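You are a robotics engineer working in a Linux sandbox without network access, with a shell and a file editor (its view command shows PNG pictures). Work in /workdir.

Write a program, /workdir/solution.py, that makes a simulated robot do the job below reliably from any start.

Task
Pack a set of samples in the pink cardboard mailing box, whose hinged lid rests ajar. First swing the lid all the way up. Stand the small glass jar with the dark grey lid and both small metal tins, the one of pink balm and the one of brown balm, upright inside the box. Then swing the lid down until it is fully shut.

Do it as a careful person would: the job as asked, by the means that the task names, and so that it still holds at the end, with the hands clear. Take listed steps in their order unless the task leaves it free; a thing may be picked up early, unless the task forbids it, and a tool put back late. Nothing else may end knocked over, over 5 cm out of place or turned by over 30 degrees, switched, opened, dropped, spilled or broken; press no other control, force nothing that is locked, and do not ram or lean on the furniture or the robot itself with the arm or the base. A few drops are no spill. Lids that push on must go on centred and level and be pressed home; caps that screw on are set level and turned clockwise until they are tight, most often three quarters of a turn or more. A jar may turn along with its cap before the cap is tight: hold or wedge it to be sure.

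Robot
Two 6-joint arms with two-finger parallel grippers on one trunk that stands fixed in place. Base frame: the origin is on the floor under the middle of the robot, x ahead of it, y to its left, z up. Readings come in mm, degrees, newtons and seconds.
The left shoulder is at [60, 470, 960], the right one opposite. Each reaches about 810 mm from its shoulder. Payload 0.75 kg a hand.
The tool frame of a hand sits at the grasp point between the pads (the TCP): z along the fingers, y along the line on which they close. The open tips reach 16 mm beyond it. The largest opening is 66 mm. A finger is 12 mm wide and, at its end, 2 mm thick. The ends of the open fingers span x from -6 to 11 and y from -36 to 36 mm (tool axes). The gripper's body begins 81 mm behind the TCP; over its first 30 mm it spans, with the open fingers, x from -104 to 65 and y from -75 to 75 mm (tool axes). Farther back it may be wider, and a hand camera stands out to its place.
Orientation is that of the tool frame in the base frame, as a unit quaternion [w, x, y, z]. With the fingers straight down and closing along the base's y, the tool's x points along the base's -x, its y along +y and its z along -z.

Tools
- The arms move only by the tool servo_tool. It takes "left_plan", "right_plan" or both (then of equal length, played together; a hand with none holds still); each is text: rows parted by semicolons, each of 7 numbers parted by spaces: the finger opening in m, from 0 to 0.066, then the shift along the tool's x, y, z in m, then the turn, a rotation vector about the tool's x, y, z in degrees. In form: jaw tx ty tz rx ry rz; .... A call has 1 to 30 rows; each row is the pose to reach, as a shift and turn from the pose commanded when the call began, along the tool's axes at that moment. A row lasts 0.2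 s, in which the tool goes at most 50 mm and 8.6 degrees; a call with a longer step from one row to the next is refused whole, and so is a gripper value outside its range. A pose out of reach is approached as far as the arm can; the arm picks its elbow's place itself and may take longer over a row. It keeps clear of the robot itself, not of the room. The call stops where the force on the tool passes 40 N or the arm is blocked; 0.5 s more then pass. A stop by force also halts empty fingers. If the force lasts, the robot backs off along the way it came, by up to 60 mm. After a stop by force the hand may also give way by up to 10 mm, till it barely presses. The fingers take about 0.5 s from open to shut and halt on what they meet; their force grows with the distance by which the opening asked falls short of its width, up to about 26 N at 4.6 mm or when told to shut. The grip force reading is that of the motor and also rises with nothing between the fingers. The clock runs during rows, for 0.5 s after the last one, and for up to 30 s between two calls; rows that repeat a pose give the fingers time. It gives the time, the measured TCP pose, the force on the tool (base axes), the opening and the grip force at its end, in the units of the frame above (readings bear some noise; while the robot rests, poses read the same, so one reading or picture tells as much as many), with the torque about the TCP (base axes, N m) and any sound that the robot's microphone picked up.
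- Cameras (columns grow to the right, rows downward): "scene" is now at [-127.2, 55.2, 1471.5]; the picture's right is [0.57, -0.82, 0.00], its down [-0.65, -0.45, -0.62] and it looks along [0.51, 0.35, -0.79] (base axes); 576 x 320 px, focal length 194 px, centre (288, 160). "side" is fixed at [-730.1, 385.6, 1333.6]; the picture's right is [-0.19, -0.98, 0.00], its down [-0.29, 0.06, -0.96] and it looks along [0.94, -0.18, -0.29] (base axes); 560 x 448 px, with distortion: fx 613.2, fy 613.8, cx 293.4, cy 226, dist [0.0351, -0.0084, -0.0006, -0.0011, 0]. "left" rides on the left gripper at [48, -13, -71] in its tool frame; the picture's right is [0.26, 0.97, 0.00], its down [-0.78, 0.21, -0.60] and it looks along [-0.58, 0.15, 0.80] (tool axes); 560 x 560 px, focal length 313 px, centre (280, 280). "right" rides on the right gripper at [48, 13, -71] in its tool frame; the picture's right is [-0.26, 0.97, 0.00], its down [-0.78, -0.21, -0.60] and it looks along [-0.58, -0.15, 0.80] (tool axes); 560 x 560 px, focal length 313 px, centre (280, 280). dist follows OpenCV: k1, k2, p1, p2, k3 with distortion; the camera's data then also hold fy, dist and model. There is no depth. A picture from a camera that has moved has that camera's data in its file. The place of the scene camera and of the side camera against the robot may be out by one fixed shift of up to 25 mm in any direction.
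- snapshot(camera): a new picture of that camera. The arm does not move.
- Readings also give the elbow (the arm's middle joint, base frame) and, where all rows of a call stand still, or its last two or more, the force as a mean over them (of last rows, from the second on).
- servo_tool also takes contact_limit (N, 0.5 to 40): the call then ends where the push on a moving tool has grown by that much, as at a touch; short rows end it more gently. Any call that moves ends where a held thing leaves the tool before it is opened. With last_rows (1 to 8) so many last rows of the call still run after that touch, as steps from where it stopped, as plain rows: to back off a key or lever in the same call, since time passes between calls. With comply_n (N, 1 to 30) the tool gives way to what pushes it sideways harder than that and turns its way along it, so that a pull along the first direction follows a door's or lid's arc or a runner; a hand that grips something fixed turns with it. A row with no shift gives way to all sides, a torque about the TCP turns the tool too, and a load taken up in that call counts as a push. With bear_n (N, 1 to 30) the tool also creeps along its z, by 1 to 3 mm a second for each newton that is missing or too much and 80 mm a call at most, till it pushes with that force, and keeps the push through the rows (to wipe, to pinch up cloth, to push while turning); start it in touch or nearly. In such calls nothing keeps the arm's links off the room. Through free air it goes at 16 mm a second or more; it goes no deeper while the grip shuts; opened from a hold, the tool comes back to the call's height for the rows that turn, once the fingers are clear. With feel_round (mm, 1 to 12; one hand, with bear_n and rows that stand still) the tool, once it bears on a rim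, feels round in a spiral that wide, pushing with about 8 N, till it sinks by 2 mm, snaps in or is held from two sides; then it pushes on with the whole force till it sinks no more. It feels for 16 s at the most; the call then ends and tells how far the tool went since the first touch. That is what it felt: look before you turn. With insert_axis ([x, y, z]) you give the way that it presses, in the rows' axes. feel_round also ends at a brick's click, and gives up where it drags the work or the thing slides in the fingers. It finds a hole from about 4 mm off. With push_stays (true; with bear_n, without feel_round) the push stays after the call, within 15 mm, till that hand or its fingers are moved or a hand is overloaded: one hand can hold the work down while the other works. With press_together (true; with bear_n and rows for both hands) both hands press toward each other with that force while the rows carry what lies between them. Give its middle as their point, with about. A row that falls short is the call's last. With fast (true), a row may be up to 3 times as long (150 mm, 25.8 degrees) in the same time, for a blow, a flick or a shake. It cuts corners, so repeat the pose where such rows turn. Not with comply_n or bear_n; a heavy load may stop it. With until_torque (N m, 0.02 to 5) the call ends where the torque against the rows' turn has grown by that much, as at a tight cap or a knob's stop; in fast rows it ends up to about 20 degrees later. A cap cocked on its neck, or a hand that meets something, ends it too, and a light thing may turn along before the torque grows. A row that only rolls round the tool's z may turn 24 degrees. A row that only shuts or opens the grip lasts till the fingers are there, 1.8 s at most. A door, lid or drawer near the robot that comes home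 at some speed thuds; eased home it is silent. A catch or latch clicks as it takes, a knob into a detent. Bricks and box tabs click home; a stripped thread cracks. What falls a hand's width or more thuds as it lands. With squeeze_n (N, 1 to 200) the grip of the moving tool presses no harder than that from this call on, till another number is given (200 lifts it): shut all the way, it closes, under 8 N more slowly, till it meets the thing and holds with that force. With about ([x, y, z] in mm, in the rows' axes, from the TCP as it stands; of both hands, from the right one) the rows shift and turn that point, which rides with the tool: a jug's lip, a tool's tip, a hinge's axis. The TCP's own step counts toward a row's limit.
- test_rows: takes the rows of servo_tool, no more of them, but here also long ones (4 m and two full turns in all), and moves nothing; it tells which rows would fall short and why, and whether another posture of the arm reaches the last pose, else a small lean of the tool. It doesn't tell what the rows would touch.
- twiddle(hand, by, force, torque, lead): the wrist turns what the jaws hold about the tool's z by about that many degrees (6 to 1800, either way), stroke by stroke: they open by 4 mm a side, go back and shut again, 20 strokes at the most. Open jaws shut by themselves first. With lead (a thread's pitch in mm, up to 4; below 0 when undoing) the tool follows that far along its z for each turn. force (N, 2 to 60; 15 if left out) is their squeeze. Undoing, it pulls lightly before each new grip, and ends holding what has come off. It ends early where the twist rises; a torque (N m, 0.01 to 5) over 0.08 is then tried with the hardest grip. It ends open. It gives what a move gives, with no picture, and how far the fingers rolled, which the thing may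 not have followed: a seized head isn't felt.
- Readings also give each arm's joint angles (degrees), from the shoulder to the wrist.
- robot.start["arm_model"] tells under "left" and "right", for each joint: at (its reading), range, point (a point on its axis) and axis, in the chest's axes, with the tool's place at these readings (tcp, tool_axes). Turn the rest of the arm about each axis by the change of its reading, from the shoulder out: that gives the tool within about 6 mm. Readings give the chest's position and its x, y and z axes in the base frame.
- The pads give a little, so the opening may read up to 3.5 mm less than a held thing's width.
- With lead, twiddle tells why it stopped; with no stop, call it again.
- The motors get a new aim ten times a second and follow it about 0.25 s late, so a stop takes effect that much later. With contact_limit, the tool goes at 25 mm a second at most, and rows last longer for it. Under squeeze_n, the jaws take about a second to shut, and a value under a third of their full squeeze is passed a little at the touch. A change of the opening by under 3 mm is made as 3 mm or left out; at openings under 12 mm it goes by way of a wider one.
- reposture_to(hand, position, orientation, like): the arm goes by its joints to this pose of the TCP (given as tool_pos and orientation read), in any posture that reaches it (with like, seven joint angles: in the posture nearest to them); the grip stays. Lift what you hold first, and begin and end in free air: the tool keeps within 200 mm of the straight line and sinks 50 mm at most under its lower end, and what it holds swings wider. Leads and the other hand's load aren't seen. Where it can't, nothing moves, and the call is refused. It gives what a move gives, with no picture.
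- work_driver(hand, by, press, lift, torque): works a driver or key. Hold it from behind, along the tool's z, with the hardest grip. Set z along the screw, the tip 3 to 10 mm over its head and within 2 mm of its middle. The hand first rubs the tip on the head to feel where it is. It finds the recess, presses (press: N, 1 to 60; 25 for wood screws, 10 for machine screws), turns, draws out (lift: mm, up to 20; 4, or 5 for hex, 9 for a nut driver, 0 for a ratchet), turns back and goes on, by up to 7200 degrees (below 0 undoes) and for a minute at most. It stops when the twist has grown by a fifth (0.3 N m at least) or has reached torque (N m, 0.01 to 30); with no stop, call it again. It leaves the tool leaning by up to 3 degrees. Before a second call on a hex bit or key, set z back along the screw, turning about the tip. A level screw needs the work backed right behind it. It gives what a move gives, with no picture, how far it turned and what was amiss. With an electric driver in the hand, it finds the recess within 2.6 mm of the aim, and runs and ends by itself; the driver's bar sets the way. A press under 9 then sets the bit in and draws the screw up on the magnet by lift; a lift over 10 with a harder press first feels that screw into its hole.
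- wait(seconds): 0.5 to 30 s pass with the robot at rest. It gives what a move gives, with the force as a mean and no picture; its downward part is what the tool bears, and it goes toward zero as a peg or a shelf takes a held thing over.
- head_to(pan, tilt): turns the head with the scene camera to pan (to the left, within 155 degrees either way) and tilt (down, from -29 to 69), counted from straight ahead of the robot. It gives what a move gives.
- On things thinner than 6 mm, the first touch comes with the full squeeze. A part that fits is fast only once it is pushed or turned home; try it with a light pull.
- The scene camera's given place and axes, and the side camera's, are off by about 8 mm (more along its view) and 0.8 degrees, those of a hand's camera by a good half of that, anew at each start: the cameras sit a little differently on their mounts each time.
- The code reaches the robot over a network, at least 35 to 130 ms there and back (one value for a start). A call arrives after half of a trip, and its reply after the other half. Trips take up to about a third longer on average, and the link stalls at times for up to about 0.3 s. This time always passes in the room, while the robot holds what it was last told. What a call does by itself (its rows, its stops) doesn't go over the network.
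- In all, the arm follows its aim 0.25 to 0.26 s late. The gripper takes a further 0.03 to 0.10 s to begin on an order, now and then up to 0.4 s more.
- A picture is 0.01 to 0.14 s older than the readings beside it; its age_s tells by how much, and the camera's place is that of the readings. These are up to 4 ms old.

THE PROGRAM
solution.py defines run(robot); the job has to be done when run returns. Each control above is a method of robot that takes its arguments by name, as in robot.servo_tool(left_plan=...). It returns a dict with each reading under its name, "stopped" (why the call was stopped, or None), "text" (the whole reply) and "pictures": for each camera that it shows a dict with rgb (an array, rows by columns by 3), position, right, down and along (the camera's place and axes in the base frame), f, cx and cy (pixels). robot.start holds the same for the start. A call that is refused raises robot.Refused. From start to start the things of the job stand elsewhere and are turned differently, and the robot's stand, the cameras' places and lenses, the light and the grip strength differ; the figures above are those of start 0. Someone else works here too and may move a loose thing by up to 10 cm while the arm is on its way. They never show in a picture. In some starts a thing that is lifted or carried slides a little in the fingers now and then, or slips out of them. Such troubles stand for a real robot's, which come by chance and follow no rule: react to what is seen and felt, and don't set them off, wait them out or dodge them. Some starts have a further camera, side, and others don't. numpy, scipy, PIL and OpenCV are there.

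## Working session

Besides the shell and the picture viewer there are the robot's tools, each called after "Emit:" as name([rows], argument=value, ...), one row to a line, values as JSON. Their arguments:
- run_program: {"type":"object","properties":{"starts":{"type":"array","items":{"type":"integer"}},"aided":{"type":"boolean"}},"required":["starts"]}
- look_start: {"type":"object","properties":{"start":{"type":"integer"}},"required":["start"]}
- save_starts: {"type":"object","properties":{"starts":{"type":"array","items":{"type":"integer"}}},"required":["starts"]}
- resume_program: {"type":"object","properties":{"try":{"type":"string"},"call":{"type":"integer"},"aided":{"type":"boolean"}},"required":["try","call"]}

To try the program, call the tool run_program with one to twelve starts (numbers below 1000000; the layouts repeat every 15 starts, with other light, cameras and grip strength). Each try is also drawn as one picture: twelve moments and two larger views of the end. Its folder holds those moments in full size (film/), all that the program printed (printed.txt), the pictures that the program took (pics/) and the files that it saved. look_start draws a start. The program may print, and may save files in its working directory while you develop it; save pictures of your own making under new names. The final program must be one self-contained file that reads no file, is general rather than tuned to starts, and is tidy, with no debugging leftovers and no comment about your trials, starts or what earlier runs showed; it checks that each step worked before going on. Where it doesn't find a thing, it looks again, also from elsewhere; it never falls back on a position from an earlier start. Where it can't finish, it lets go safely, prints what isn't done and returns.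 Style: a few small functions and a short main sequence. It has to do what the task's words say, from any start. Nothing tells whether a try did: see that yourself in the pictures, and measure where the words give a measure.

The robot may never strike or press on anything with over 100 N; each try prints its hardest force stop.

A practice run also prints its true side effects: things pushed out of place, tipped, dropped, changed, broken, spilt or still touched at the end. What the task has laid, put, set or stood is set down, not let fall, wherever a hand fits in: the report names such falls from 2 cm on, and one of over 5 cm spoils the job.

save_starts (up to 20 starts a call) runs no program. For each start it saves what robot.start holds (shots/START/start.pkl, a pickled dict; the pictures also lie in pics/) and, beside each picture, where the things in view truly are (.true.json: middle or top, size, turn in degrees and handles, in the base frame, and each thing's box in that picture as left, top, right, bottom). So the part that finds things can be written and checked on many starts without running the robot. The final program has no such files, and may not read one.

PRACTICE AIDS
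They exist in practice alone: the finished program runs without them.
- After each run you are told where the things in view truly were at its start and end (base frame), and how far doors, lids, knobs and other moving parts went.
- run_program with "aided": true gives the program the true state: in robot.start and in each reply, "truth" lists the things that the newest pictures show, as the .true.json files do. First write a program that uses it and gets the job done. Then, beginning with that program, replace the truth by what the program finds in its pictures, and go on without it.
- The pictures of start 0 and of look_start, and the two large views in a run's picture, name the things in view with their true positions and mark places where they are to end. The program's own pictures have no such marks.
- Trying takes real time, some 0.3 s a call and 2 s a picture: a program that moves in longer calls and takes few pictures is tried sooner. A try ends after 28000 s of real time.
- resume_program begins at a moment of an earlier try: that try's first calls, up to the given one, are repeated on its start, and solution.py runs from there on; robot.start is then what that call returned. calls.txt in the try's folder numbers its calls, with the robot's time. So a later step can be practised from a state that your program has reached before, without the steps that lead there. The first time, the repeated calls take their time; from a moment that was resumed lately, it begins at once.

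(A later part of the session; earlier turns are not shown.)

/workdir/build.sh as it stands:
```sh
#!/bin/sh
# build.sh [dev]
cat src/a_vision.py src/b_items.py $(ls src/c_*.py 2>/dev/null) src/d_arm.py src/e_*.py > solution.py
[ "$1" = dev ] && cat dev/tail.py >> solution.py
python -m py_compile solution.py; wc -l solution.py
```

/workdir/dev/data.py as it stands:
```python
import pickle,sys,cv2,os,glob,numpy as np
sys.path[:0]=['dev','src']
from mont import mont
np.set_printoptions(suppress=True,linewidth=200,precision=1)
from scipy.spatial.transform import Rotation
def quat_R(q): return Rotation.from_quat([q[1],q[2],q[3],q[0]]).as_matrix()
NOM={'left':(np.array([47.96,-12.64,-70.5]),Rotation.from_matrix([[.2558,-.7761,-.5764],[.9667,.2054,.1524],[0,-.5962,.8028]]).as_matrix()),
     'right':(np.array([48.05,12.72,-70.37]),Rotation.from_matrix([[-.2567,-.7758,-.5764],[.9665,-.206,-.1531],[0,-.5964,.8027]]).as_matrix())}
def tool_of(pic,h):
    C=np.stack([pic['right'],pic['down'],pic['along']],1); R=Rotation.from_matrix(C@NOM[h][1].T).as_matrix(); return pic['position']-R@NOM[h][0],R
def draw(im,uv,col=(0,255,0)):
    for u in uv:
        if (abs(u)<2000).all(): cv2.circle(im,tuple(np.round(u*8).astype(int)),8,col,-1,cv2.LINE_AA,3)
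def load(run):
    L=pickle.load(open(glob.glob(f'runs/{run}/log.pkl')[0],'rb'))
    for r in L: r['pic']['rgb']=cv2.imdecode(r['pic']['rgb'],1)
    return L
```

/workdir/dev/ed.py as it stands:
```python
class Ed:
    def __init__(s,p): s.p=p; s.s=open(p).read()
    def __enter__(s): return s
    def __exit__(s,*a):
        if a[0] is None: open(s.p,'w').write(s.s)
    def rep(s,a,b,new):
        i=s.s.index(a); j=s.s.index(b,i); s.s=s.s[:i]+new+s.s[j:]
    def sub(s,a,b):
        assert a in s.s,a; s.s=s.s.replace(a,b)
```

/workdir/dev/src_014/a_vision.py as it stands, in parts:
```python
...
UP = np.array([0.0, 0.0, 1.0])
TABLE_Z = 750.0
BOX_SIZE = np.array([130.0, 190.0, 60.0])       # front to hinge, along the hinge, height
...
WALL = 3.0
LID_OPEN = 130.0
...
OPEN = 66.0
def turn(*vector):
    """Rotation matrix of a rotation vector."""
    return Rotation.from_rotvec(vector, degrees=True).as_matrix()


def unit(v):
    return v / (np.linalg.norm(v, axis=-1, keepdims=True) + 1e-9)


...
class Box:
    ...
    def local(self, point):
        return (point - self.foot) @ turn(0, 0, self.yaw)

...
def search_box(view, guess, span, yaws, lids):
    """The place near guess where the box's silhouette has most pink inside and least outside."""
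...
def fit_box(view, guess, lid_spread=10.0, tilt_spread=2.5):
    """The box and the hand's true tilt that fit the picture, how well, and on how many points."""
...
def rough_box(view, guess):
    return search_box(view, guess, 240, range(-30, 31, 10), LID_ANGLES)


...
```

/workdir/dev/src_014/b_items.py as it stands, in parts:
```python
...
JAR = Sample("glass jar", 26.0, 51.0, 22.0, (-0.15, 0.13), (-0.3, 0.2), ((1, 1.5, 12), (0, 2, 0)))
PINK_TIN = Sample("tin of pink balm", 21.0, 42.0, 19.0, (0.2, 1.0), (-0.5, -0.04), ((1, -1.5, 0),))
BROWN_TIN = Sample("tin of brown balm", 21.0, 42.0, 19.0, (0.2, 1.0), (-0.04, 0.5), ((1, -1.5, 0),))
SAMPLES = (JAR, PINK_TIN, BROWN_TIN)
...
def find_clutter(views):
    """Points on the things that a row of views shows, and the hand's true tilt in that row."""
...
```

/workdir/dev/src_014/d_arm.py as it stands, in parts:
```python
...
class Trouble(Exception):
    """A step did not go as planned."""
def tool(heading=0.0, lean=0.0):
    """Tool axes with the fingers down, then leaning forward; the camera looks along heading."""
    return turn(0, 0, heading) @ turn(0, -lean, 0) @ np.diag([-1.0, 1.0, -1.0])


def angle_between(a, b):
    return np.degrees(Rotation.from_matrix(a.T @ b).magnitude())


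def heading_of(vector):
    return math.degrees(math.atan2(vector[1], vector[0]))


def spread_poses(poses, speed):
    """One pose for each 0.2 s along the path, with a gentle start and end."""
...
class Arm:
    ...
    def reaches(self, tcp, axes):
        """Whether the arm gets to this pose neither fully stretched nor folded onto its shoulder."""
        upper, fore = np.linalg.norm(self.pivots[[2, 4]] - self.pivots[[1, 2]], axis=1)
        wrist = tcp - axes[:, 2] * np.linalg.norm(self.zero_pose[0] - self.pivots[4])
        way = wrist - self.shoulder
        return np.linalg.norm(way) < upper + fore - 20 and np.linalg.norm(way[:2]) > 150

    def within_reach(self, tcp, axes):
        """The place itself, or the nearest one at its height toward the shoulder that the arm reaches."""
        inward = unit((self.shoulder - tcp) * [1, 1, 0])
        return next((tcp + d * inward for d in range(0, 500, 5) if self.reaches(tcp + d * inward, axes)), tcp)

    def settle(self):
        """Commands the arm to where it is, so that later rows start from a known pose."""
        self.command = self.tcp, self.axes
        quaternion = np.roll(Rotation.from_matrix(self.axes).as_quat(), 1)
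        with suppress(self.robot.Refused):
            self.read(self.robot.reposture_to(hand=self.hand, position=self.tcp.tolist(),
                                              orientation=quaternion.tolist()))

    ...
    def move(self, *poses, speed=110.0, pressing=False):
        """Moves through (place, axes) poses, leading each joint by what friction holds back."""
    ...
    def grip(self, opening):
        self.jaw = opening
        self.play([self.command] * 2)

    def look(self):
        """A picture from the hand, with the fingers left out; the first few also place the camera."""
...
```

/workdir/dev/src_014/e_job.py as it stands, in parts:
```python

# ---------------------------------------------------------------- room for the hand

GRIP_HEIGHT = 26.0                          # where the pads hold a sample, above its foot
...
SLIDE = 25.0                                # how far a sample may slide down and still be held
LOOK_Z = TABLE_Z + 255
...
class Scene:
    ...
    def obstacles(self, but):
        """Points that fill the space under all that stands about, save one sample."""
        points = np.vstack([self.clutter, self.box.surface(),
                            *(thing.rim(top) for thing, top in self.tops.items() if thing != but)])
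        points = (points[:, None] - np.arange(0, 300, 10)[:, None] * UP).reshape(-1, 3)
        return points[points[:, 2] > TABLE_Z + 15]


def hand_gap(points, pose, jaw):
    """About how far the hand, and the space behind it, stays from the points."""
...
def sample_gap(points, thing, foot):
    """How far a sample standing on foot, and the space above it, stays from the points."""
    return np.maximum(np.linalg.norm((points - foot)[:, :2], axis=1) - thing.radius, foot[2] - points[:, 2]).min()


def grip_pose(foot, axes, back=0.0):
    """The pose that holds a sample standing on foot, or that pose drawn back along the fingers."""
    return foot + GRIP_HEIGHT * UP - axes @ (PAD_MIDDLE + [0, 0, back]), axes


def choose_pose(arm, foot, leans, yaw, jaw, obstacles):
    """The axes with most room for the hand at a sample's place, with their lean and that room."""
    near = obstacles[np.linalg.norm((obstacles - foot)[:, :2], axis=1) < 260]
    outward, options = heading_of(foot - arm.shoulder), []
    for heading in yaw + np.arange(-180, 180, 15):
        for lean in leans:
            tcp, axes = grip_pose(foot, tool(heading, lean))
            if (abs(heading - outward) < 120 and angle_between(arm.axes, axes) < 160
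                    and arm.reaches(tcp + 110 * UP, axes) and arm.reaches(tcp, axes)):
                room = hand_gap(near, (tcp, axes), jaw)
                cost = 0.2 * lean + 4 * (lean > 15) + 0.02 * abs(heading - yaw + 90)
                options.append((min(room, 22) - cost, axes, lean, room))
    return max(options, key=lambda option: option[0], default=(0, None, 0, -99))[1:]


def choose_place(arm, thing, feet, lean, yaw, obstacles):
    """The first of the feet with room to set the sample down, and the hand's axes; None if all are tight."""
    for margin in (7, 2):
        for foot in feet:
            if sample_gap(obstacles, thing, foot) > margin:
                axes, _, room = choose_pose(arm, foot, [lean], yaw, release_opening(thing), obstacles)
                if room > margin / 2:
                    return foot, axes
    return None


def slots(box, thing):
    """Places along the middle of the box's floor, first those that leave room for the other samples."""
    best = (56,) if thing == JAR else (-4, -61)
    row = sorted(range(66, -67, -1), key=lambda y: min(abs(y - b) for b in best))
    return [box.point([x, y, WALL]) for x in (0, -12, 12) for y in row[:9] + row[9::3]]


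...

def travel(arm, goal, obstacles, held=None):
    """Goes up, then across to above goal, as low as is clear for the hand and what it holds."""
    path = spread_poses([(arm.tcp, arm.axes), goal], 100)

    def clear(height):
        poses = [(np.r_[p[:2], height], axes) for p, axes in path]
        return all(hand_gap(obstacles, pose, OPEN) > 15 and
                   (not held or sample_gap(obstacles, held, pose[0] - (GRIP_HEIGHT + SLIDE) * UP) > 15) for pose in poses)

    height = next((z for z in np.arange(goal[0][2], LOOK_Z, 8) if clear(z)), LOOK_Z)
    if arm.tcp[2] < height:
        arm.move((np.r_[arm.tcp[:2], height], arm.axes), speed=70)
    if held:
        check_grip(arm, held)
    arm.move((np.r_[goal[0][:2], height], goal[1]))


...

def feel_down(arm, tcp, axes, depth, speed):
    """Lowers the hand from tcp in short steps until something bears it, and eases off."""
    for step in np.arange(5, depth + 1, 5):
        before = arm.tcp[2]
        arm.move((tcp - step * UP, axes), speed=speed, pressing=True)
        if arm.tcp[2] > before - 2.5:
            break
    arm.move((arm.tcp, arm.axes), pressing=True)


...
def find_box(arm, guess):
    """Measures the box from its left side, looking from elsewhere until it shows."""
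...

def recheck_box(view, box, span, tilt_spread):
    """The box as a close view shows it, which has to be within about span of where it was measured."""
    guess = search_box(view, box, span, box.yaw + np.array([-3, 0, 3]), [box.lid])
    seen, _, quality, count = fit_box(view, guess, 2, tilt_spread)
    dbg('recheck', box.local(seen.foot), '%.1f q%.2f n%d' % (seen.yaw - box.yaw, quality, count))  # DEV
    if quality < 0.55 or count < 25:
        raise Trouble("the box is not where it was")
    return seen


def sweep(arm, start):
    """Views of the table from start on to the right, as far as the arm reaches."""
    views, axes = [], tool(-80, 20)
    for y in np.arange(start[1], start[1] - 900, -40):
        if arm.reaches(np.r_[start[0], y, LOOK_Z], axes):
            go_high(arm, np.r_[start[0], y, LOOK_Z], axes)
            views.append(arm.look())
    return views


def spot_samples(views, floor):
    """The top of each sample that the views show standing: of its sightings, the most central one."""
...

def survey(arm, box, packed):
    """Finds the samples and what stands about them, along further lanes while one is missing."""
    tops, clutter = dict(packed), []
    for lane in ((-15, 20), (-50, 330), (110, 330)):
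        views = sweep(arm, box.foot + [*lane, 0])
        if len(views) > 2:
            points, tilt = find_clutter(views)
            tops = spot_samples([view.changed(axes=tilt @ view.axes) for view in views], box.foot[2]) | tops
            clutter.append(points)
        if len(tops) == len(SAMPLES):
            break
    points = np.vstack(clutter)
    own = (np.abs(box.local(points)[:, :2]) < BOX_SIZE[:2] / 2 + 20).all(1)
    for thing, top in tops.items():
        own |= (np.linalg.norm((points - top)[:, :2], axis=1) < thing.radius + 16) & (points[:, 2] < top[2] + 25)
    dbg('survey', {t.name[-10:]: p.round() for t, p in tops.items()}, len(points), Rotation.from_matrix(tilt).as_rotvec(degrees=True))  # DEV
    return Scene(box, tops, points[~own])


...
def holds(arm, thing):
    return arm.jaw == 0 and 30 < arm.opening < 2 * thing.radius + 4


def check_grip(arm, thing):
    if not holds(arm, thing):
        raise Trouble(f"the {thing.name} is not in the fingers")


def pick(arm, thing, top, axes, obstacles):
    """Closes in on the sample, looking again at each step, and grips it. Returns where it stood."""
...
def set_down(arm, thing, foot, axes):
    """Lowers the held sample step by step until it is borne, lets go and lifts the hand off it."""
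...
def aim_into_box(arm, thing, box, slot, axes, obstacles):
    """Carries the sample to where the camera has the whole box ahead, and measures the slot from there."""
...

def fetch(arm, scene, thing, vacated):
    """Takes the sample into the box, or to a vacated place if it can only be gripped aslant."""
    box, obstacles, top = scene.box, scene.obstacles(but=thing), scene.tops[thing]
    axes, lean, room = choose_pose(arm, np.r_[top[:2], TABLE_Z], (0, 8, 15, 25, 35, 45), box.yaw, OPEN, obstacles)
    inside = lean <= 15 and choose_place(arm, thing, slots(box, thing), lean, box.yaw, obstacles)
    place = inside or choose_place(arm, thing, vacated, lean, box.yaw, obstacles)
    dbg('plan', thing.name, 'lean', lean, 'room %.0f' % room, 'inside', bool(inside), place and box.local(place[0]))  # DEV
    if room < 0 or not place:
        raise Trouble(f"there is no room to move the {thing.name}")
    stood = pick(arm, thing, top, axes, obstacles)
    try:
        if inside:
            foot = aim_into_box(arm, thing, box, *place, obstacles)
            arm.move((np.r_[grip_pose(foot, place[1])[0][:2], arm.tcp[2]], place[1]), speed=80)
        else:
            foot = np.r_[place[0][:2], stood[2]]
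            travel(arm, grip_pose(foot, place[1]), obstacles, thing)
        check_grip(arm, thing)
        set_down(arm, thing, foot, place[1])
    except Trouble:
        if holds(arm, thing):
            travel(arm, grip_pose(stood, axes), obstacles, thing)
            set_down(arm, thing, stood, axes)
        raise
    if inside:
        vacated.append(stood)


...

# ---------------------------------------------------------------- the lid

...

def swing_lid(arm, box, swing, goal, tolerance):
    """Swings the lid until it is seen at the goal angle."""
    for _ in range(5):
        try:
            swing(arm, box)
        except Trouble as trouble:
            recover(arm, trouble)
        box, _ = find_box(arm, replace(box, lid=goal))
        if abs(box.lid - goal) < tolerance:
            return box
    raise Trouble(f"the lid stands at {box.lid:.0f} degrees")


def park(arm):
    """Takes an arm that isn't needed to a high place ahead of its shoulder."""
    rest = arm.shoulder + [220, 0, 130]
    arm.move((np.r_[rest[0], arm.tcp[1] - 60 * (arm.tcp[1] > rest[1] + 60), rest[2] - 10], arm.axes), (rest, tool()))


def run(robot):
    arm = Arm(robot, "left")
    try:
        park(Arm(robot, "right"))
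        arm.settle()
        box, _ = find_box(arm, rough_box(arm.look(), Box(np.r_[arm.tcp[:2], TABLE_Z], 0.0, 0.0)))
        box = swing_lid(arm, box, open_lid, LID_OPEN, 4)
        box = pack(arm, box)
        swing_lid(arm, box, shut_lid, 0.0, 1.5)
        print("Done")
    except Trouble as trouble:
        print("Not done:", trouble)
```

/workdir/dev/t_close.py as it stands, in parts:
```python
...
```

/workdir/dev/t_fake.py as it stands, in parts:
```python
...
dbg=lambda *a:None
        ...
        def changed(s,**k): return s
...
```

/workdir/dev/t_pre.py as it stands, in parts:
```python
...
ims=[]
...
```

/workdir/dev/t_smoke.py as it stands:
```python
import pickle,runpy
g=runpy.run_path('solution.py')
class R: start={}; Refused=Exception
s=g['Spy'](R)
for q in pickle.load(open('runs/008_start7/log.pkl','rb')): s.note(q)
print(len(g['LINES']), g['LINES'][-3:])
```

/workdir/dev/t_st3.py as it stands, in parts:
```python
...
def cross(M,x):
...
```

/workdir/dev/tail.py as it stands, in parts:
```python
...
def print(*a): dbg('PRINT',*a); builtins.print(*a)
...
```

```bash
cd /workdir; cat > dev/t_room.py <<'E'
from t_pre import *
import t_close
class R: pass
r=R(); r.start=pickle.load(open('shots/12/start.pkl','rb')); A=Arm(r,'left'); A.axes=tool(-80,20)
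clutter=pickle.load(open('dev/clutter12.pkl','rb')); box=Box(np.array([398.,334,750]),0.,130.)
def cp(arm, foot, leans, yaw, jaw, obstacles,lim,lim2):
    near = obstacles[np.linalg.norm((obstacles - foot)[:, :2], axis=1) < 260]
    outward, options = heading_of(foot - arm.shoulder), []
    for heading in yaw + np.arange(-180, 180, 15):
        for lean in leans:
            tcp, axes = grip_pose(foot, tool(heading, lean))
            if (abs((heading - outward+180)%360-180) < lim and angle_between(arm.axes, axes) < lim2
                    and arm.reaches(tcp + 110 * UP, axes) and arm.reaches(tcp, axes)):
                room = hand_gap(near, (tcp, axes), jaw)
                cost = 0.2 * lean + 4 * (lean > 15) + 0.02 * abs(heading - yaw + 90)
                options.append((min(room, 22) - cost, heading, lean, room))
    return max(options, key=lambda option: option[0], default=(0, 0, 0, -99))[1:]
sc=Scene(box,{JAR:np.array([398,390,804.]),PINK_TIN:np.array([398,330,795.])},clutter); ob=sc.obstacles(BROWN_TIN)
for lim,lim2 in ((120,160),(160,200)):
  print(lim)
  for y in (210,200,190,170,140,110,80):
    print(y,' '.join('%4d/%2d/%3d'%cp(A,np.array([x,y,750.]),(0,8,15,25,35,45),0.,OPEN,ob,lim,lim2) for x in (340,380,420,450,470,500,530,560)))
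E
python dev/t_room.py
```

```text
120
210 -105/ 0/ 19  -90/ 0/  5    0/ 8/  1   75/15/  7   75/15/  7 -105/ 0/-15  -90/ 0/-16 -105/ 0/-14
200  -90/ 0/ 24  -90/ 0/  5  -60/ 0/  0   75/ 8/ 11   75/15/  8  -75/ 0/-13  -90/ 0/-14 -105/ 0/-10
190  -90/ 0/ 28 -120/ 0/  7   60/15/ 10   75/ 8/ 14   75/ 8/  4 -135/ 0/ -9   75/25/  0   45/35/  4
170  -90/ 0/ 28 -105/ 0/ 22 -120/ 0/ 17 -120/ 0/ 12  -75/ 0/  5  -90/ 0/  6  -90/ 0/  6   45/25/ 12
140  -90/ 0/ 26 -150/ 0/ 22   60/ 0/ 14  -45/ 0/ 10  -45/ 8/ 10  -90/ 8/ 13 -105/ 8/ 14    0/15/ 13
110   60/ 0/ 24    0/ 0/ 11 -105/ 8/ 10  -30/15/  8 -120/15/  8 -120/15/ 16  -75/ 8/  8  -60/15/  8
80   60/ 8/ 25  -60/ 0/  6  -60/25/ 12  -60/35/ 15 -105/25/  7 -105/15/  0  -90/25/ 15  -75/25/  7
160
210 -105/ 0/ 19  -90/ 0/  5 -180/ 0/  1   90/15/  8   90/15/  7 -105/ 0/-15  -90/ 0/-16 -105/ 0/-14
200  -90/ 0/ 24  -90/ 0/  5  -60/ 0/  0   75/ 8/ 11   75/15/  8  105/15/ -2  -90/ 0/-14 -105/ 0/-10
190  -90/ 0/ 28 -120/ 0/  7   60/15/ 10   75/ 8/ 14  105/15/ 11  105/15/  4   75/25/  0   45/35/  4
170  -90/ 0/ 28 -105/ 0/ 22 -120/ 0/ 17   90/ 8/ 21  105/ 8/ 14  -90/ 0/  6  -90/ 0/  6   45/25/ 12
140  -90/ 0/ 26 -150/ 0/ 22   60/ 0/ 14  105/ 0/ 13  120/ 0/ 12  -90/ 8/ 13 -105/ 8/ 14    0/15/ 13
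110   60/ 0/ 24 -180/ 8/ 19 -105/ 8/ 10  -30/15/  8 -120/15/  8 -120/15/ 16  -75/ 8/  8  -60/15/  8
80   75/ 0/ 21  -60/ 0/  6  -60/25/ 12  -60/35/ 15 -105/25/  7 -105/15/  0  -90/25/ 15  -75/25/  7
```

```bash
cd /workdir; python - <<'E'
import json,glob,numpy as np
for st in range(15):
    T={}
    fs=glob.glob(f'shots/{st}/pics/*.true.json')
    out=set()
    for f in fs:
        j=json.load(open(f)); j=j if isinstance(j,list) else j.get('things',j)
        for t in j:
            if t['name'] in('balm tin','sample jar','pink mailer','airbrush'): out.add((t['name'],tuple(int(round(x)) for x in t['centre'][:2]),t.get('yaw')))
    print(st,' '.join(f"{n[:4]}{c}"+(f"d{np.hypot(c[0]-60,c[1]-470):.0f}" if n=='balm tin' else '') for n,c,y in sorted(out,key=lambda o:(o[0],-o[1][1]))))
E
```

```text
0 airb(471, 25) balm(365, 191)d413 balm(368, -82)d632 pink(400, 330) samp(360, 110)
1 balm(489, 123)d552 balm(411, 35)d559 pink(450, 330) samp(410, 110)
2 airb(521, 25) balm(427, 170)d474 balm(392, -5)d580 pink(450, 330) samp(410, 110)
3 balm(310, 182)d381 balm(303, -160)d675 pink(350, 330) samp(310, 110)
4 balm(292, 231)d333 balm(310, 20)d515 pink(350, 380) samp(310, 160)
5 balm(469, 188)d497 balm(346, -13)d561 pink(400, 330) samp(360, 110)
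6 balm(448, 192)d477 balm(356, -103)d645 pink(400, 330) samp(360, 110)
7 airb(471, 25) balm(471, 109)d547 balm(369, -122)d668 pink(400, 330) samp(360, 110)
8 balm(442, 151)d498 balm(367, -54)d607 pink(400, 330) samp(360, 110)
9 balm(497, 191)d518 balm(410, -30)d610 pink(450, 330) samp(410, 110)
10 
11 balm(442, 183)d478 balm(379, 46)d531 pink(400, 330) samp(360, 110)
12 airb(471, 25) balm(470, 191)d496 balm(342, 4)d545 pink(400, 330) samp(360, 110)
13 balm(403, 174)d453 balm(359, 33)d529 pink(400, 330) samp(360, 110)
14 balm(471, 120)d540 balm(345, -59)d601 pink(400, 330) samp(360, 110)
```

```bash
cd /workdir; grep -h "^plan" runs/013*/dbg.txt runs/014*/dbg.txt runs/010*/dbg.txt | awk '{$1=$1};1' | cut -c1-80 | sed 's/\[.*//' | sed 's/room [0-9-]*//' | sort | uniq -c; for r in runs/013* runs/014* runs/010*; do echo -n "$r "; grep -h "^box" $r/dbg.txt | tail -1 | cut -c1-50; done; grep -h "#1 r" runs/01[034]*/dbg.txt | cut -c1-90; python - <<'E'
import pickle
for st in range(15):
    try: s=pickle.load(open(f'/workdir/shots/{st}/start.pkl','rb'))
    except Exception: continue
    print(st,s['left_tool_pos'],s['right_tool_pos'])
E
```

```text
     10 plan glass jar lean 0  inside True 
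      1 plan glass jar lean 15  inside True 
      2 plan glass jar lean 8  inside True 
     10 plan tin of brown balm lean 0  inside True 
      5 plan tin of brown balm lean 15  inside True 
      2 plan tin of brown balm lean 8  inside True 
      9 plan tin of pink balm lean 0  inside True 
      4 plan tin of pink balm lean 15  inside True 
      1 plan tin of pink balm lean 25  inside False 
      1 plan tin of pink balm lean 25  inside True 
      2 plan tin of pink balm lean 35  inside False 
      2 plan tin of pink balm lean 8  inside True 
runs/013_start3 box [343.9 327.8 751.2] -0.4 -0.7 q0.96 n96 [-0.8 
runs/013_start4 box [339.4 379.3 747.2] -1.7 0.7 q0.97 n117 [ 0.1 
runs/013_start5 box [397.4 330.4 748.4] 1.7 0.7 q0.99 n101 [-0.2  
runs/014_start11 box [392.1 326.9 753.4] -1.4 1.5 q0.97 n116 [-0.5 
runs/014_start12 box [386.7 322.6 751.6] -1.5 0.8 q0.96 n103 [-0.7 
runs/014_start13 box [387.7 326.9 751.1] -3.1 0.5 q0.99 n111 [-0.4 
runs/014_start14 box [393.4 328.5 752.4] -0.4 0.6 q0.96 n101 [-0.2 
runs/014_start19 box [336.9 377.8 748. ] -1.0 1.3 q0.96 n107 [-0.5 
runs/014_start6 box [384.  329.3 747.7] -4.3 0.7 q0.98 n103 [0.1 0
runs/014_start8 box [394.9 332.3 748.2] 0.0 -0.3 q0.94 n98 [-0.1 -
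runs/014_start9 box [448.7 330.1 752.5] 1.0 0.7 q0.99 n110 [-0.3  
runs/010_start0 box [430.5 333.1 753.9] 3.1 0.4 q0.96 n103 [-0.3 -
runs/010_start2 box [437.9 328.7 746.8] -2.3 0.1 q0.97 n100 [ 0.2 
   #1 r to [ 280.1 -470.  1089.9] h0 err [-2.8 -3.4  3.2] 1.6 w 66.0 lid 29.3
   #1 r to [ 279.9 -470.1 1090. ] h0 err [-3.5 -2.8  3.6] 1.6 w 66.1 lid 29.3
   #1 r to [ 280.  -469.9 1089.9] h0 err [-0.7  0.4  6.6] 1.5 w 65.9 lid 29.3
   #1 r to [ 280.  -470.  1089.9] h0 err [-1.1  0.4  5.8] 1.2 w 66.0 lid 29.3
   #1 r to [ 280.1 -470.1 1089.9] h0 err [0.2 0.3 4.8] 1.4 w 65.9 lid 29.3
   #1 r to [ 280.2 -469.9 1090.1] h0 err [-1.  -0.3  6.3] 1.5 w 66.0 lid 29.3
   #1 r to [ 280.1 -470.2 1089.9] h0 err [-2.6 -1.6  1.6] 2.0 w 66.0 lid 29.3
   #1 r to [ 279.9 -470.1 1090. ] h0 err [-0.1  0.   7.3] 1.4 w 65.9 lid 29.3
   #1 r to [ 279.9 -470.2 1090.1] h0 err [-0.5 -0.5  6.8] 1.7 w 65.9 lid 29.3
   #1 r to [ 280.2 -469.9 1090.1] h0 err [ 0.2 -0.6  6. ] 1.4 w 66.0 lid 29.3
   #1 r to [ 280.  -470.  1090.1] h0 err [-1.2  0.9  6.6] 1.5 w 66.1 lid 29.3
   #1 r to [ 279.9 -470.1 1090.1] h0 err [-1.8 -0.6  6.3] 1.9 w 66.0 lid 29.3
   #1 r to [ 279.9 -470.  1090. ] h0 err [-2.1  0.3  6.8] 1.7 w 66.0 lid 29.3
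0 [290.8, 417.1, 1158.8] [289.9, 4.0, 1048.6]
1 [364.3, 477.6, 1100.4] [396.0, -469.3, 1036.9]
2 [283.3, 439.2, 1159.6] [289.7, 6.7, 1050.1]
3 [317.6, 475.4, 1110.0] [396.2, -470.2, 1036.8]
4 [303.8, 425.5, 1116.8] [395.7, -470.7, 1037.2]
5 [289.0, 438.9, 1107.1] [395.8, -470.2, 1036.9]
6 [340.7, 369.1, 1158.9] [396.0, -471.0, 1036.2]
7 [309.2, 441.0, 1137.7] [289.9, 5.7, 1048.0]
8 [297.3, 396.6, 1086.2] [396.0, -469.5, 1036.3]
9 [354.3, 378.1, 1079.4] [396.0, -470.8, 1036.4]
11 [272.3, 401.1, 1094.2] [396.1, -470.4, 1037.0]
12 [299.7, 414.1, 1175.8] [289.9, -0.1, 1048.8]
13 [370.1, 398.0, 1100.6] [395.9, -470.8, 1037.3]
14 [273.7, 393.0, 1145.7] [395.9, -469.4, 1037.2]
```

```bash
cd /workdir; cat > /tmp/e1.py <<'E'
import sys; sys.path.insert(0,'dev')
from ed import Ed
with Ed('src/e_job.py') as e:
    e.rep('def choose_pose(','def choose_place(','''def choose_pose(arm, foot, leans, yaw, jaw, obstacles):
    """The axes with most room for the hand at a sample's place, with their lean and that room."""
    near = obstacles[np.linalg.norm((obstacles - foot)[:, :2], axis=1) < 260]
    outward, options = heading_of(foot - arm.shoulder), []
    for heading in yaw + np.arange(-180, 180, 15):
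        for lean in leans:
            tcp, axes = grip_pose(foot, tool(heading, lean))
            if abs(heading - outward) < 152 - 0.8 * lean and arm.reaches(tcp + 110 * UP, axes) and arm.reaches(tcp, axes):
                room = hand_gap(near, (tcp, axes), jaw)
                cost = 0.2 * lean + 4 * (lean > 15) + 12 * (room < 3) + 0.02 * abs(heading - yaw + 90 * arm.side)
                options.append((min(room, 22) - cost, axes, lean, room))
    return max(options, key=lambda option: option[0], default=(0, None, 0, -99))[1:]


''')
    e.rep('def travel(','def feel_down(','''def route(arm, tcp, axes):
    """The poses on the way to a goal; in a long turn the wrist rolls through the middle of its range."""
    if angle_between(arm.axes, axes) < 120:
        return [(tcp, axes)]
    middle = (arm.tcp + tcp) / 2
    swing = heading_of(middle - arm.shoulder) - heading_of(np.cross(arm.axes[:, 1], UP))
    return [(middle, turn(0, 0, swing) @ arm.axes), (tcp, axes)]


def travel(arm, goal, obstacles, held=None):
    """Goes up, then across to above goal, as low as is clear for the hand and what it holds."""
    def at(height, poses):
        return [(np.r_[tcp[:2], height], axes) for tcp, axes in poses]

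    def clear(pose):
        hanging = pose[0] - (GRIP_HEIGHT + SLIDE) * UP
        return hand_gap(obstacles, pose, OPEN) > 15 and (not held or sample_gap(obstacles, held, hanging) > 15)

    way = route(arm, *goal)
    path = spread_poses([(arm.tcp, arm.axes), *way], 100)
    height = next((z for z in np.arange(goal[0][2], LOOK_Z, 8) if all(map(clear, at(z, path)))), LOOK_Z)
    if arm.tcp[2] < height:
        arm.move((np.r_[arm.tcp[:2], height], arm.axes), speed=70)
    if held:
        check_grip(arm, held)
    arm.move(*at(height, way))


def go_high(arm, tcp, axes):
    """Rises clear of everything, nearer to the shoulder where the reach asks for it, and goes to a high pose."""
    if arm.tcp[2] < TABLE_Z + 170:
        arm.move((np.r_[arm.tcp[:2], TABLE_Z + 130], arm.axes),
                 (arm.within_reach(np.r_[arm.tcp[:2], TABLE_Z + 210], arm.axes), arm.axes))
    arm.move(*route(arm, arm.within_reach(tcp, axes), axes), speed=150)


def park(arm):
    """Takes an arm that isn't needed to a high place ahead of its shoulder."""
    rest = arm.shoulder + [220, 0, 130]
    go_high(arm, np.r_[rest[0], arm.tcp[1] + np.clip(rest[1] - arm.tcp[1], -60, 60), rest[2] - 10], arm.axes)
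    go_high(arm, rest, tool())


''')
    e.rep('def recheck_box(','def sweep(','''def recheck_box(view, box, span, tilt_spread):
    """The box as a close view shows it, which has to be within about span of where it was measured."""
    guesses = [search_box(view, replace(box, foot=box.foot + rise * UP), span, box.yaw + np.array([-3, 0, 3]), [box.lid])
               for rise in (-14, -7, 0, 7, 14)]
    seen, _, quality, count = max((fit_box(view, guess, 2, tilt_spread) for guess in guesses),
                                  key=lambda fit: fit[2] * min(fit[3], 50))
    dbg('recheck', box.local(seen.foot), '%.1f q%.2f n%d' % (seen.yaw - box.yaw, quality, count))  # DEV
    if quality < 0.64 or count < 25:
        raise Trouble("the box is not where it was")
    return seen


''')
    e.rep('def survey(','# ------------------------------------------------','''def survey(arm, box):
    """Finds the box, the samples and what stands about them, along further lanes while one is missing."""
    box, overview = find_box(arm, box)
    tops = {thing: top for thing, top in spot_samples([overview], box.foot[2] + WALL).items() if box.holds(top)}
    dbg('packed', {t.name[-10:]: box.local(p).round() for t, p in tops.items()})  # DEV
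    points = np.empty((0, 3))
    for lane in ((-15, 20), (-50, 330), (110, 330)):
        views = sweep(arm, box.foot + [*lane, 0]) if len(tops) < len(SAMPLES) else []
        if len(views) > 2:
            found, tilt = find_clutter(views)
            tops = spot_samples([view.changed(axes=tilt @ view.axes) for view in views], box.foot[2]) | tops
            if not len(points):
                # The first sweep also tells how the hand was truly headed when it measured the box.
                yaw = heading_of(tilt[:, 0])
                arm.tilt = turn(0, 0, yaw) @ arm.tilt
                box = Box(overview.tcp + turn(0, 0, yaw) @ (box.foot - overview.tcp), box.yaw + yaw, box.lid)
            points = np.vstack([points, found])
            dbg('survey', {t.name[-10:]: p.round() for t, p in tops.items()}, len(points), Rotation.from_matrix(tilt).as_rotvec(degrees=True), box.foot)  # DEV
    own = (np.abs(box.local(points)[:, :2]) < BOX_SIZE[:2] / 2 + 20).all(1)
    for thing, top in tops.items():
        own |= (np.linalg.norm((points - top)[:, :2], axis=1) < thing.radius + 16) & (points[:, 2] < top[2] + 25)
    return Scene(box, tops, points[~own])


''')
    e.rep('def fetch(','# ---------------------------------------------------------------- the lid','''def plan_move(arm, scene, thing, vacated, least_room):
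    """The axes to grip the sample with, and the foot and axes to set it down with; None if there is no room.

    What can only be gripped aslant or by the right arm goes toward a place that another sample has left."""
    box, obstacles, foot = scene.box, scene.obstacles(but=thing), np.r_[scene.tops[thing][:2], TABLE_Z]
    axes, lean, room = choose_pose(arm, foot, (0, 8, 15, 25, 35, 45), box.yaw, OPEN, obstacles)
    inside = slots(box, thing) if arm.hand == "left" and lean <= 15 else []
    nearer = [place + share * (foot - place) for share in (0, 0.2, 0.4, 0.6) for place in vacated]
    for feet in (inside, nearer) if room > least_room else ():
        place = choose_place(arm, thing, feet, lean, box.yaw, obstacles)
        if place:
            dbg('plan', arm.hand, thing.name, 'lean', lean, 'room %.0f' % room, box.local(place[0]))  # DEV
            return axes, *place
    dbg('plan', arm.hand, thing.name, 'none; room %.0f' % room)  # DEV
    return None


def move_sample(arm, scene, thing, grip_axes, foot, axes):
    """Takes the sample to foot, or back to its place if the way fails. Returns where it stood."""
    obstacles = scene.obstacles(but=thing)
    stood = pick(arm, thing, scene.tops[thing], grip_axes, obstacles)
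    try:
        if scene.box.holds(foot):
            foot = aim_into_box(arm, thing, scene.box, foot, axes, obstacles)
            arm.move((np.r_[grip_pose(foot, axes)[0][:2], arm.tcp[2]], axes), speed=80)
        else:
            foot = np.r_[foot[:2], stood[2]]
            travel(arm, grip_pose(foot, axes), obstacles, thing)
        check_grip(arm, thing)
        set_down(arm, thing, foot, axes)
    except Trouble:
        if holds(arm, thing):
            travel(arm, grip_pose(stood, grip_axes), obstacles, thing)
            set_down(arm, thing, stood, grip_axes)
        raise
    return stood


def fetch(arms, scene, thing, vacated, least_room):
    """Moves the sample with the first arm that has room for it, and tells whether that worked."""
    for arm in arms:
        plan = plan_move(arm, scene, thing, vacated, least_room)
        if plan:
            break
    else:
        return False
    try:
        if arm is not arms[0]:
            park(arms[0])
            go_high(arm, np.r_[scene.tops[thing][:2] - [60, 0], LOOK_Z + 60], tool())
        stood = move_sample(arm, scene, thing, *plan)
        if scene.box.holds(plan[1]):
            vacated.append(stood)
        return True
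    except Trouble as trouble:
        print("Trying again:", trouble)
        let_go(arm)
        return False
    finally:
        if arm is not arms[0]:
            park(arm)


def let_go(arm):
    """Lowers what the hand still holds until it is borne, opens the fingers and draws them back."""
    with suppress(Trouble):
        if arm.jaw == 0 and arm.opening > 25:
            feel_down(arm, arm.tcp, arm.axes, arm.tcp[2] - TABLE_Z - GRIP_HEIGHT + 5, 30)
    with suppress(Trouble):
        if arm.opening > 25:
            arm.grip(OPEN)
        arm.move((arm.within_reach(arm.tcp + 50 * unit(UP - arm.axes[:, 2]), arm.axes), arm.axes), pressing=True)
        arm.grip(OPEN)


def pack(arms, box):
    """Brings in one sample after the other until all are seen standing in the box."""
    vacated, failures = [], dict.fromkeys(SAMPLES, 0)
    for _ in range(14):
        scene = survey(arms[0], box)
        box = scene.box
        missing = [thing for thing in SAMPLES if thing not in scene.tops or not box.holds(scene.tops[thing])]
        if not missing:
            return box
        standing = [thing for thing in missing if thing in scene.tops and failures[thing] < 6]
        if not standing:
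            break
        thing = min(standing, key=lambda t: failures[t] // 2)
        if not fetch(arms, scene, thing, vacated, -2 * max(failures[thing] - 1, 0)):
            failures[thing] += 1
    raise Trouble("not standing in the box: " + ", ".join(thing.name for thing in missing))


''')
    i=e.s.index('def swing_lid(')
    e.s=e.s[:i]+'''def swing_lid(arm, box, swing, goal, tolerance):
    """Swings the lid until it is seen at the goal angle."""
    for attempt in range(5):
        try:
            swing(arm, box)
        except Trouble as trouble:
            print("Trying again:", trouble)
            let_go(arm)
        box, _ = find_box(arm, replace(box, lid=goal))
        if abs(box.lid - goal) < tolerance + 0.5 * attempt:
            return box
    raise Trouble(f"the lid stands at {box.lid:.0f} degrees")


def run(robot):
    left, right = Arm(robot, "left"), Arm(robot, "right")
    to_do = ["open the lid", "pack the samples", "shut the lid"]
    try:
        right.settle()
        park(right)
        left.settle()
        box, _ = find_box(left, rough_box(left.look(), Box(np.r_[left.tcp[:2], TABLE_Z], 0.0, 0.0)))
        box = swing_lid(left, box, open_lid, LID_OPEN, 4)
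        to_do.pop(0)
        box = pack((left, right), box)
        to_do.pop(0)
        swing_lid(left, box, shut_lid, 0.0, 1.5)
        print("Done: the samples stand in the box and its lid is shut.")
    except (Trouble, robot.Refused) as trouble:
        print(f"Not done: {', '.join(to_do)} ({trouble}).")
        with suppress(Trouble, robot.Refused):
            let_go(left)
            park(left)
'''
E
python /tmp/e1.py && ./build.sh dev && python dev/t_smoke.py && python dev/t_fake.py
```

```text
1044 solution.py
34 ['      TRUE tin1 [400. 264. 774.] 54.0 0', '      TRUE sample jar [400. 380. 777.] -75.0 0', '      TRUE pink mailer [402. 329. 780.] -90.0 0']
(400, 330) [ 0.71 -0.   -0.71] [ -11.  -39.  109. -106.   18.  -95.] [ 63.  13. 159.  26.  77. 146.] step [ 9.  5.  7. 16.  7. 25.]
(400, 430) [ 0.61  0.5  -0.61] [ -27.  -41.  102.  -81.   37. -110.] [ 58.  19. 157.  24.  83. 130.] step [10.  4.  6. 17.  7. 25.]
(450, 230) [ 0.71 -0.   -0.71] [  6. -17.  91. -86.  30. -79.] [ 63.  27. 137.  21.  73. 130.] step [ 6.  5.  8. 13.  6. 21.]
(450, 330) [ 0.71  0.   -0.71] [ -10.  -28.   99. -112.   19.  -93.] [ 49.  20. 153.  26.  78. 143.] step [ 7.  5.  8. 17.  7. 25.]
(550, 330) the left arm cannot reach [680. 342. 987.]
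(350, 330) [ 0.68  0.26 -0.68] [-13. -45. 118. -71.  40. -97.] [ 82.  12. 152.  22.  78. 134.] step [12.  5.  6. 14.  6. 24.]
(340, 320) [ 0.71 -0.   -0.71] [-11. -50. 121. -91.  21. -96.] [ 86.   6. 161.  25.  77. 147.] step [14.  5.  6. 15.  7. 27.]
(350, 380) [ 0.61  0.5  -0.61] [ -23.  -49.  116.  -68.   46. -106.] [ 78.  16. 152.  22.  85. 131.] step [13.  5.  5. 15.  7. 25.]
(340, 390) [ 0.61  0.5  -0.61] [ -25.  -53.  117.  -69.   48. -109.] [ 81.  14. 154.  23.  87. 132.] step [15.  5.  5. 16.  8. 26.]
(350, 470) [ 0.5  -0.71 -0.5 ] [ -67.  -23.  107.   18.   62. -134.] [-25.  19. 159.  74.  90. -81.] step [5. 5. 4. 5. 4. 5.]
(370, 450) [ 0.5  -0.71 -0.5 ] [ -57.  -24.  106.   19.   60. -134.] [-21.  21. 160.  77.  85. -79.] step [5. 5. 5. 6. 4. 6.]
```

```bash
cd /workdir
cat > dev/force_right.py <<'E'

_plan=plan_move
def plan_move(arm,scene,thing,*a):
    return None if arm.hand=='left' and scene.tops[thing][1]<-90 else _plan(arm,scene,thing,*a)
E
./build.sh dev; cat dev/force_right.py >> solution.py
```

```text
1044 solution.py
```

Emit:
run_program(starts=[3,12], aided=true)

```text
start 3: the program ran to its end; ended at 391 s after 301 calls; force stops 0; side effects: none; picture: runs/015_start3/film.png
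truly, at the start (base frame, mm): pink mailer lid middle [353.0, 330.0, 847.0], turned to 29.3 degrees (shut 0.0, open 130.0); sample jar middle [310.0, 110.0, 774.0], turned -90.0 degrees; pink mailer inside top [350.0, 330.0, 753.0], turned -90.0 degrees; balm tin middle [303.0, -160.0, 771.0], turned -17.0 degrees; balm tin middle [310.0, 182.0, 771.0], turned 83.0 degrees; glass cleaner spray trigger middle [380.0, -253.0, 975.0], turned to -0.0 degrees (shut 0.0, open 20.0); glass cleaner spray middle [380.0, -290.0, 885.0], turned -90.0 degrees; card reader middle [430.0, -460.0, 761.0], turned -78.0 degrees; eye shadow palette lid middle [506.0, 546.0, 805.0], turned to 105.0 degrees (shut 0.0, open 125.0); pink mailer middle [350.0, 330.0, 780.0], turned -90.0 degrees; eye shadow palette middle [450.0, 540.0, 756.0], turned -84.0 degrees; airbrush compressor vent valve middle [593.0, -150.0, 939.0], turned to 0.0 degrees (shut 0.0, open 90.0); card reader charger middle [680.0, -450.0, 768.0], turned -90.0 degrees; lip gloss middle [430.0, 690.0, 802.0], turned -90.0 degrees; lip gloss middle [400.0, 730.0, 802.0], turned -90.0 degrees; airbrush compressor power switch middle [546.0, -111.0, 898.0], slid to 0.0 (shut 0.0, open 18.0)
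truly, at the end (base frame, mm): pink mailer lid middle [345.0, 330.0, 812.0], turned to -0.0 degrees (shut 0.0, open 130.0); sample jar middle [352.0, 386.0, 777.0], turned -92.0 degrees; pink mailer inside top [351.0, 330.0, 753.0], turned -90.0 degrees; balm tin middle [353.0, 329.0, 774.0], turned 45.0 degrees; balm tin middle [356.0, 271.0, 774.0], turned 79.0 degrees; lid middle [352.0, 386.0, 798.0], turned -92.0 degrees; glass cleaner spray trigger middle [380.0, -253.0, 975.0], turned to -0.0 degrees (shut 0.0, open 20.0); pink mailer middle [351.0, 330.0, 780.0], turned -90.0 degrees; eye shadow palette lid middle [506.0, 546.0, 805.0], turned to 105.0 degrees (shut 0.0, open 125.0); eye shadow palette middle [450.0, 540.0, 756.0], turned -84.0 degrees; lip gloss middle [430.0, 690.0, 802.0], turned -90.0 degrees; glass cleaner spray middle [380.0, -290.0, 885.0], turned -90.0 degrees; lip gloss middle [400.0, 730.0, 802.0], turned -90.0 degrees; card reader middle [430.0, -460.0, 761.0], turned -78.0 degrees; bulb mirror middle [690.0, 470.0, 985.0], turned -90.0 degrees; lip gloss middle [430.0, 770.0, 802.0], turned -90.0 degrees
truly, parts that move: pink mailer lid turns from 0 (shut) to 130 (open) degrees: 29.3 at the start, -0 to 130 on the way, -0 at the end; glass cleaner spray trigger turns from 0 (shut) to 20 (open) degrees: -0 at the start, -0 to -0 on the way, -0 at the end; eye shadow palette lid turns from 0 (shut) to 125 (open) degrees: 105 at the start, 105 to 105 on the way, 105 at the end; airbrush compressor vent valve turns from 0 (shut) to 90 (open) degrees: 0 at the start, 0 to 0 on the way, 0 at the end; airbrush compressor power switch slides from 0 (shut) to 18 (open) mm: 0 at the start, 0 to 0 on the way, 0 at the end; bulb mirror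 power switch slides from 0 (shut) to 18 (open) mm: 0 at the start, 0 to 0 on the way, 0 at the end; airbrush air slider slides from 0 (shut) to 18 (open) mm: 0 at the start, 0 to 0 on the way, 0 at the end; mirror table blushers drawer slides from 0 (shut) to 330 (open) mm: 0 at the start, 0 to 0 on the way, 0 at the end
Trying again: the left arm was stopped: stopped in row 7 (left hand): the held thing left the tool; the commanded pose is now the measured one
Trying again: the tin of brown balm is not where it was
Done: the samples stand in the box and its lid is shut.

start 12: the program ran to its end; ended at 252 s after 169 calls; force stops 0; side effects: none; picture: runs/015_start12/film.png
truly, at the start (base frame, mm): pink mailer lid middle [403.0, 330.0, 847.0], turned to 29.3 degrees (shut 0.0, open 130.0); sample jar middle [360.0, 110.0, 774.0], turned -90.0 degrees; pink mailer inside top [400.0, 330.0, 753.0], turned -90.0 degrees; balm tin middle [342.0, 4.0, 771.0], turned -95.0 degrees; balm tin middle [470.0, 191.0, 771.0], turned 101.0 degrees; airbrush air slider middle [504.0, 17.0, 864.0], slid to 0.0 (shut 0.0, open 18.0); lid middle [360.0, 110.0, 795.0], turned -90.0 degrees; airbrush middle [471.0, 25.0, 814.0], turned -120.0 degrees; glass cleaner spray trigger middle [430.0, -253.0, 975.0], turned to -0.0 degrees (shut 0.0, open 20.0); air hose middle [471.0, -89.0, 763.0]; airbrush holder middle [480.0, 20.0, 767.0], turned -120.0 degrees; airbrush compressor power switch middle [596.0, -111.0, 898.0], slid to 0.0 (shut 0.0, open 18.0); glass cleaner spray middle [430.0, -290.0, 885.0], turned -90.0 degrees; airbrush compressor vent valve middle [643.0, -150.0, 939.0], turned to 0.0 degrees (shut 0.0, open 90.0); pink mailer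 middle [400.0, 330.0, 780.0], turned -90.0 degrees
truly, at the end (base frame, mm): pink mailer lid middle [389.0, 329.0, 812.0], turned to -0.0 degrees (shut 0.0, open 130.0); sample jar middle [393.0, 385.0, 777.0], turned -75.0 degrees; balm tin middle [388.0, 324.0, 774.0], turned -97.0 degrees; balm tin middle [390.0, 263.0, 774.0], turned -78.0 degrees; lid middle [393.0, 385.0, 798.0], turned -75.0 degrees; pink mailer middle [395.0, 329.0, 780.0], turned -90.0 degrees; eye shadow palette lid middle [556.0, 546.0, 805.0], turned to 105.0 degrees (shut 0.0, open 125.0); eye shadow palette middle [500.0, 540.0, 756.0], turned -84.0 degrees; glass cleaner spray trigger middle [430.0, -253.0, 975.0], turned to -0.0 degrees (shut 0.0, open 20.0); lip gloss middle [480.0, 690.0, 802.0], turned -90.0 degrees; lip gloss middle [450.0, 730.0, 802.0], turned -90.0 degrees; glass cleaner spray middle [430.0, -290.0, 885.0], turned -90.0 degrees; lip gloss middle [480.0, 770.0, 802.0], turned -90.0 degrees; bulb mirror middle [740.0, 470.0, 985.0], turned -90.0 degrees; bulb mirror power switch middle [666.0, 619.0, 800.0], slid to 0.0 (shut 0.0, open 18.0); card reader middle [480.0, -460.0, 761.0], turned -78.0 degrees
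truly, parts that move: pink mailer lid turns from 0 (shut) to 130 (open) degrees: 29.3 at the start, -0 to 130 on the way, -0 at the end; airbrush air slider slides from 0 (shut) to 18 (open) mm: 0 at the start, 0 to 0 on the way, 0 at the end; glass cleaner spray trigger turns from 0 (shut) to 20 (open) degrees: -0 at the start, -0 to -0 on the way, -0 at the end; airbrush compressor power switch slides from 0 (shut) to 18 (open) mm: 0 at the start, 0 to 0 on the way, 0 at the end; airbrush compressor vent valve turns from 0 (shut) to 90 (open) degrees: 0 at the start, 0 to 0 on the way, 0 at the end; eye shadow palette lid turns from 0 (shut) to 125 (open) degrees: 105 at the start, 105 to 105 on the way, 105 at the end; bulb mirror power switch slides from 0 (shut) to 18 (open) mm: 0 at the start, 0 to 0 on the way, 0 at the end; mirror table blushers drawer slides from 0 (shut) to 330 (open) mm: 0 at the start, 0 to 0 on the way, 0 at the end
Done: the samples stand in the box and its lid is shut.
```

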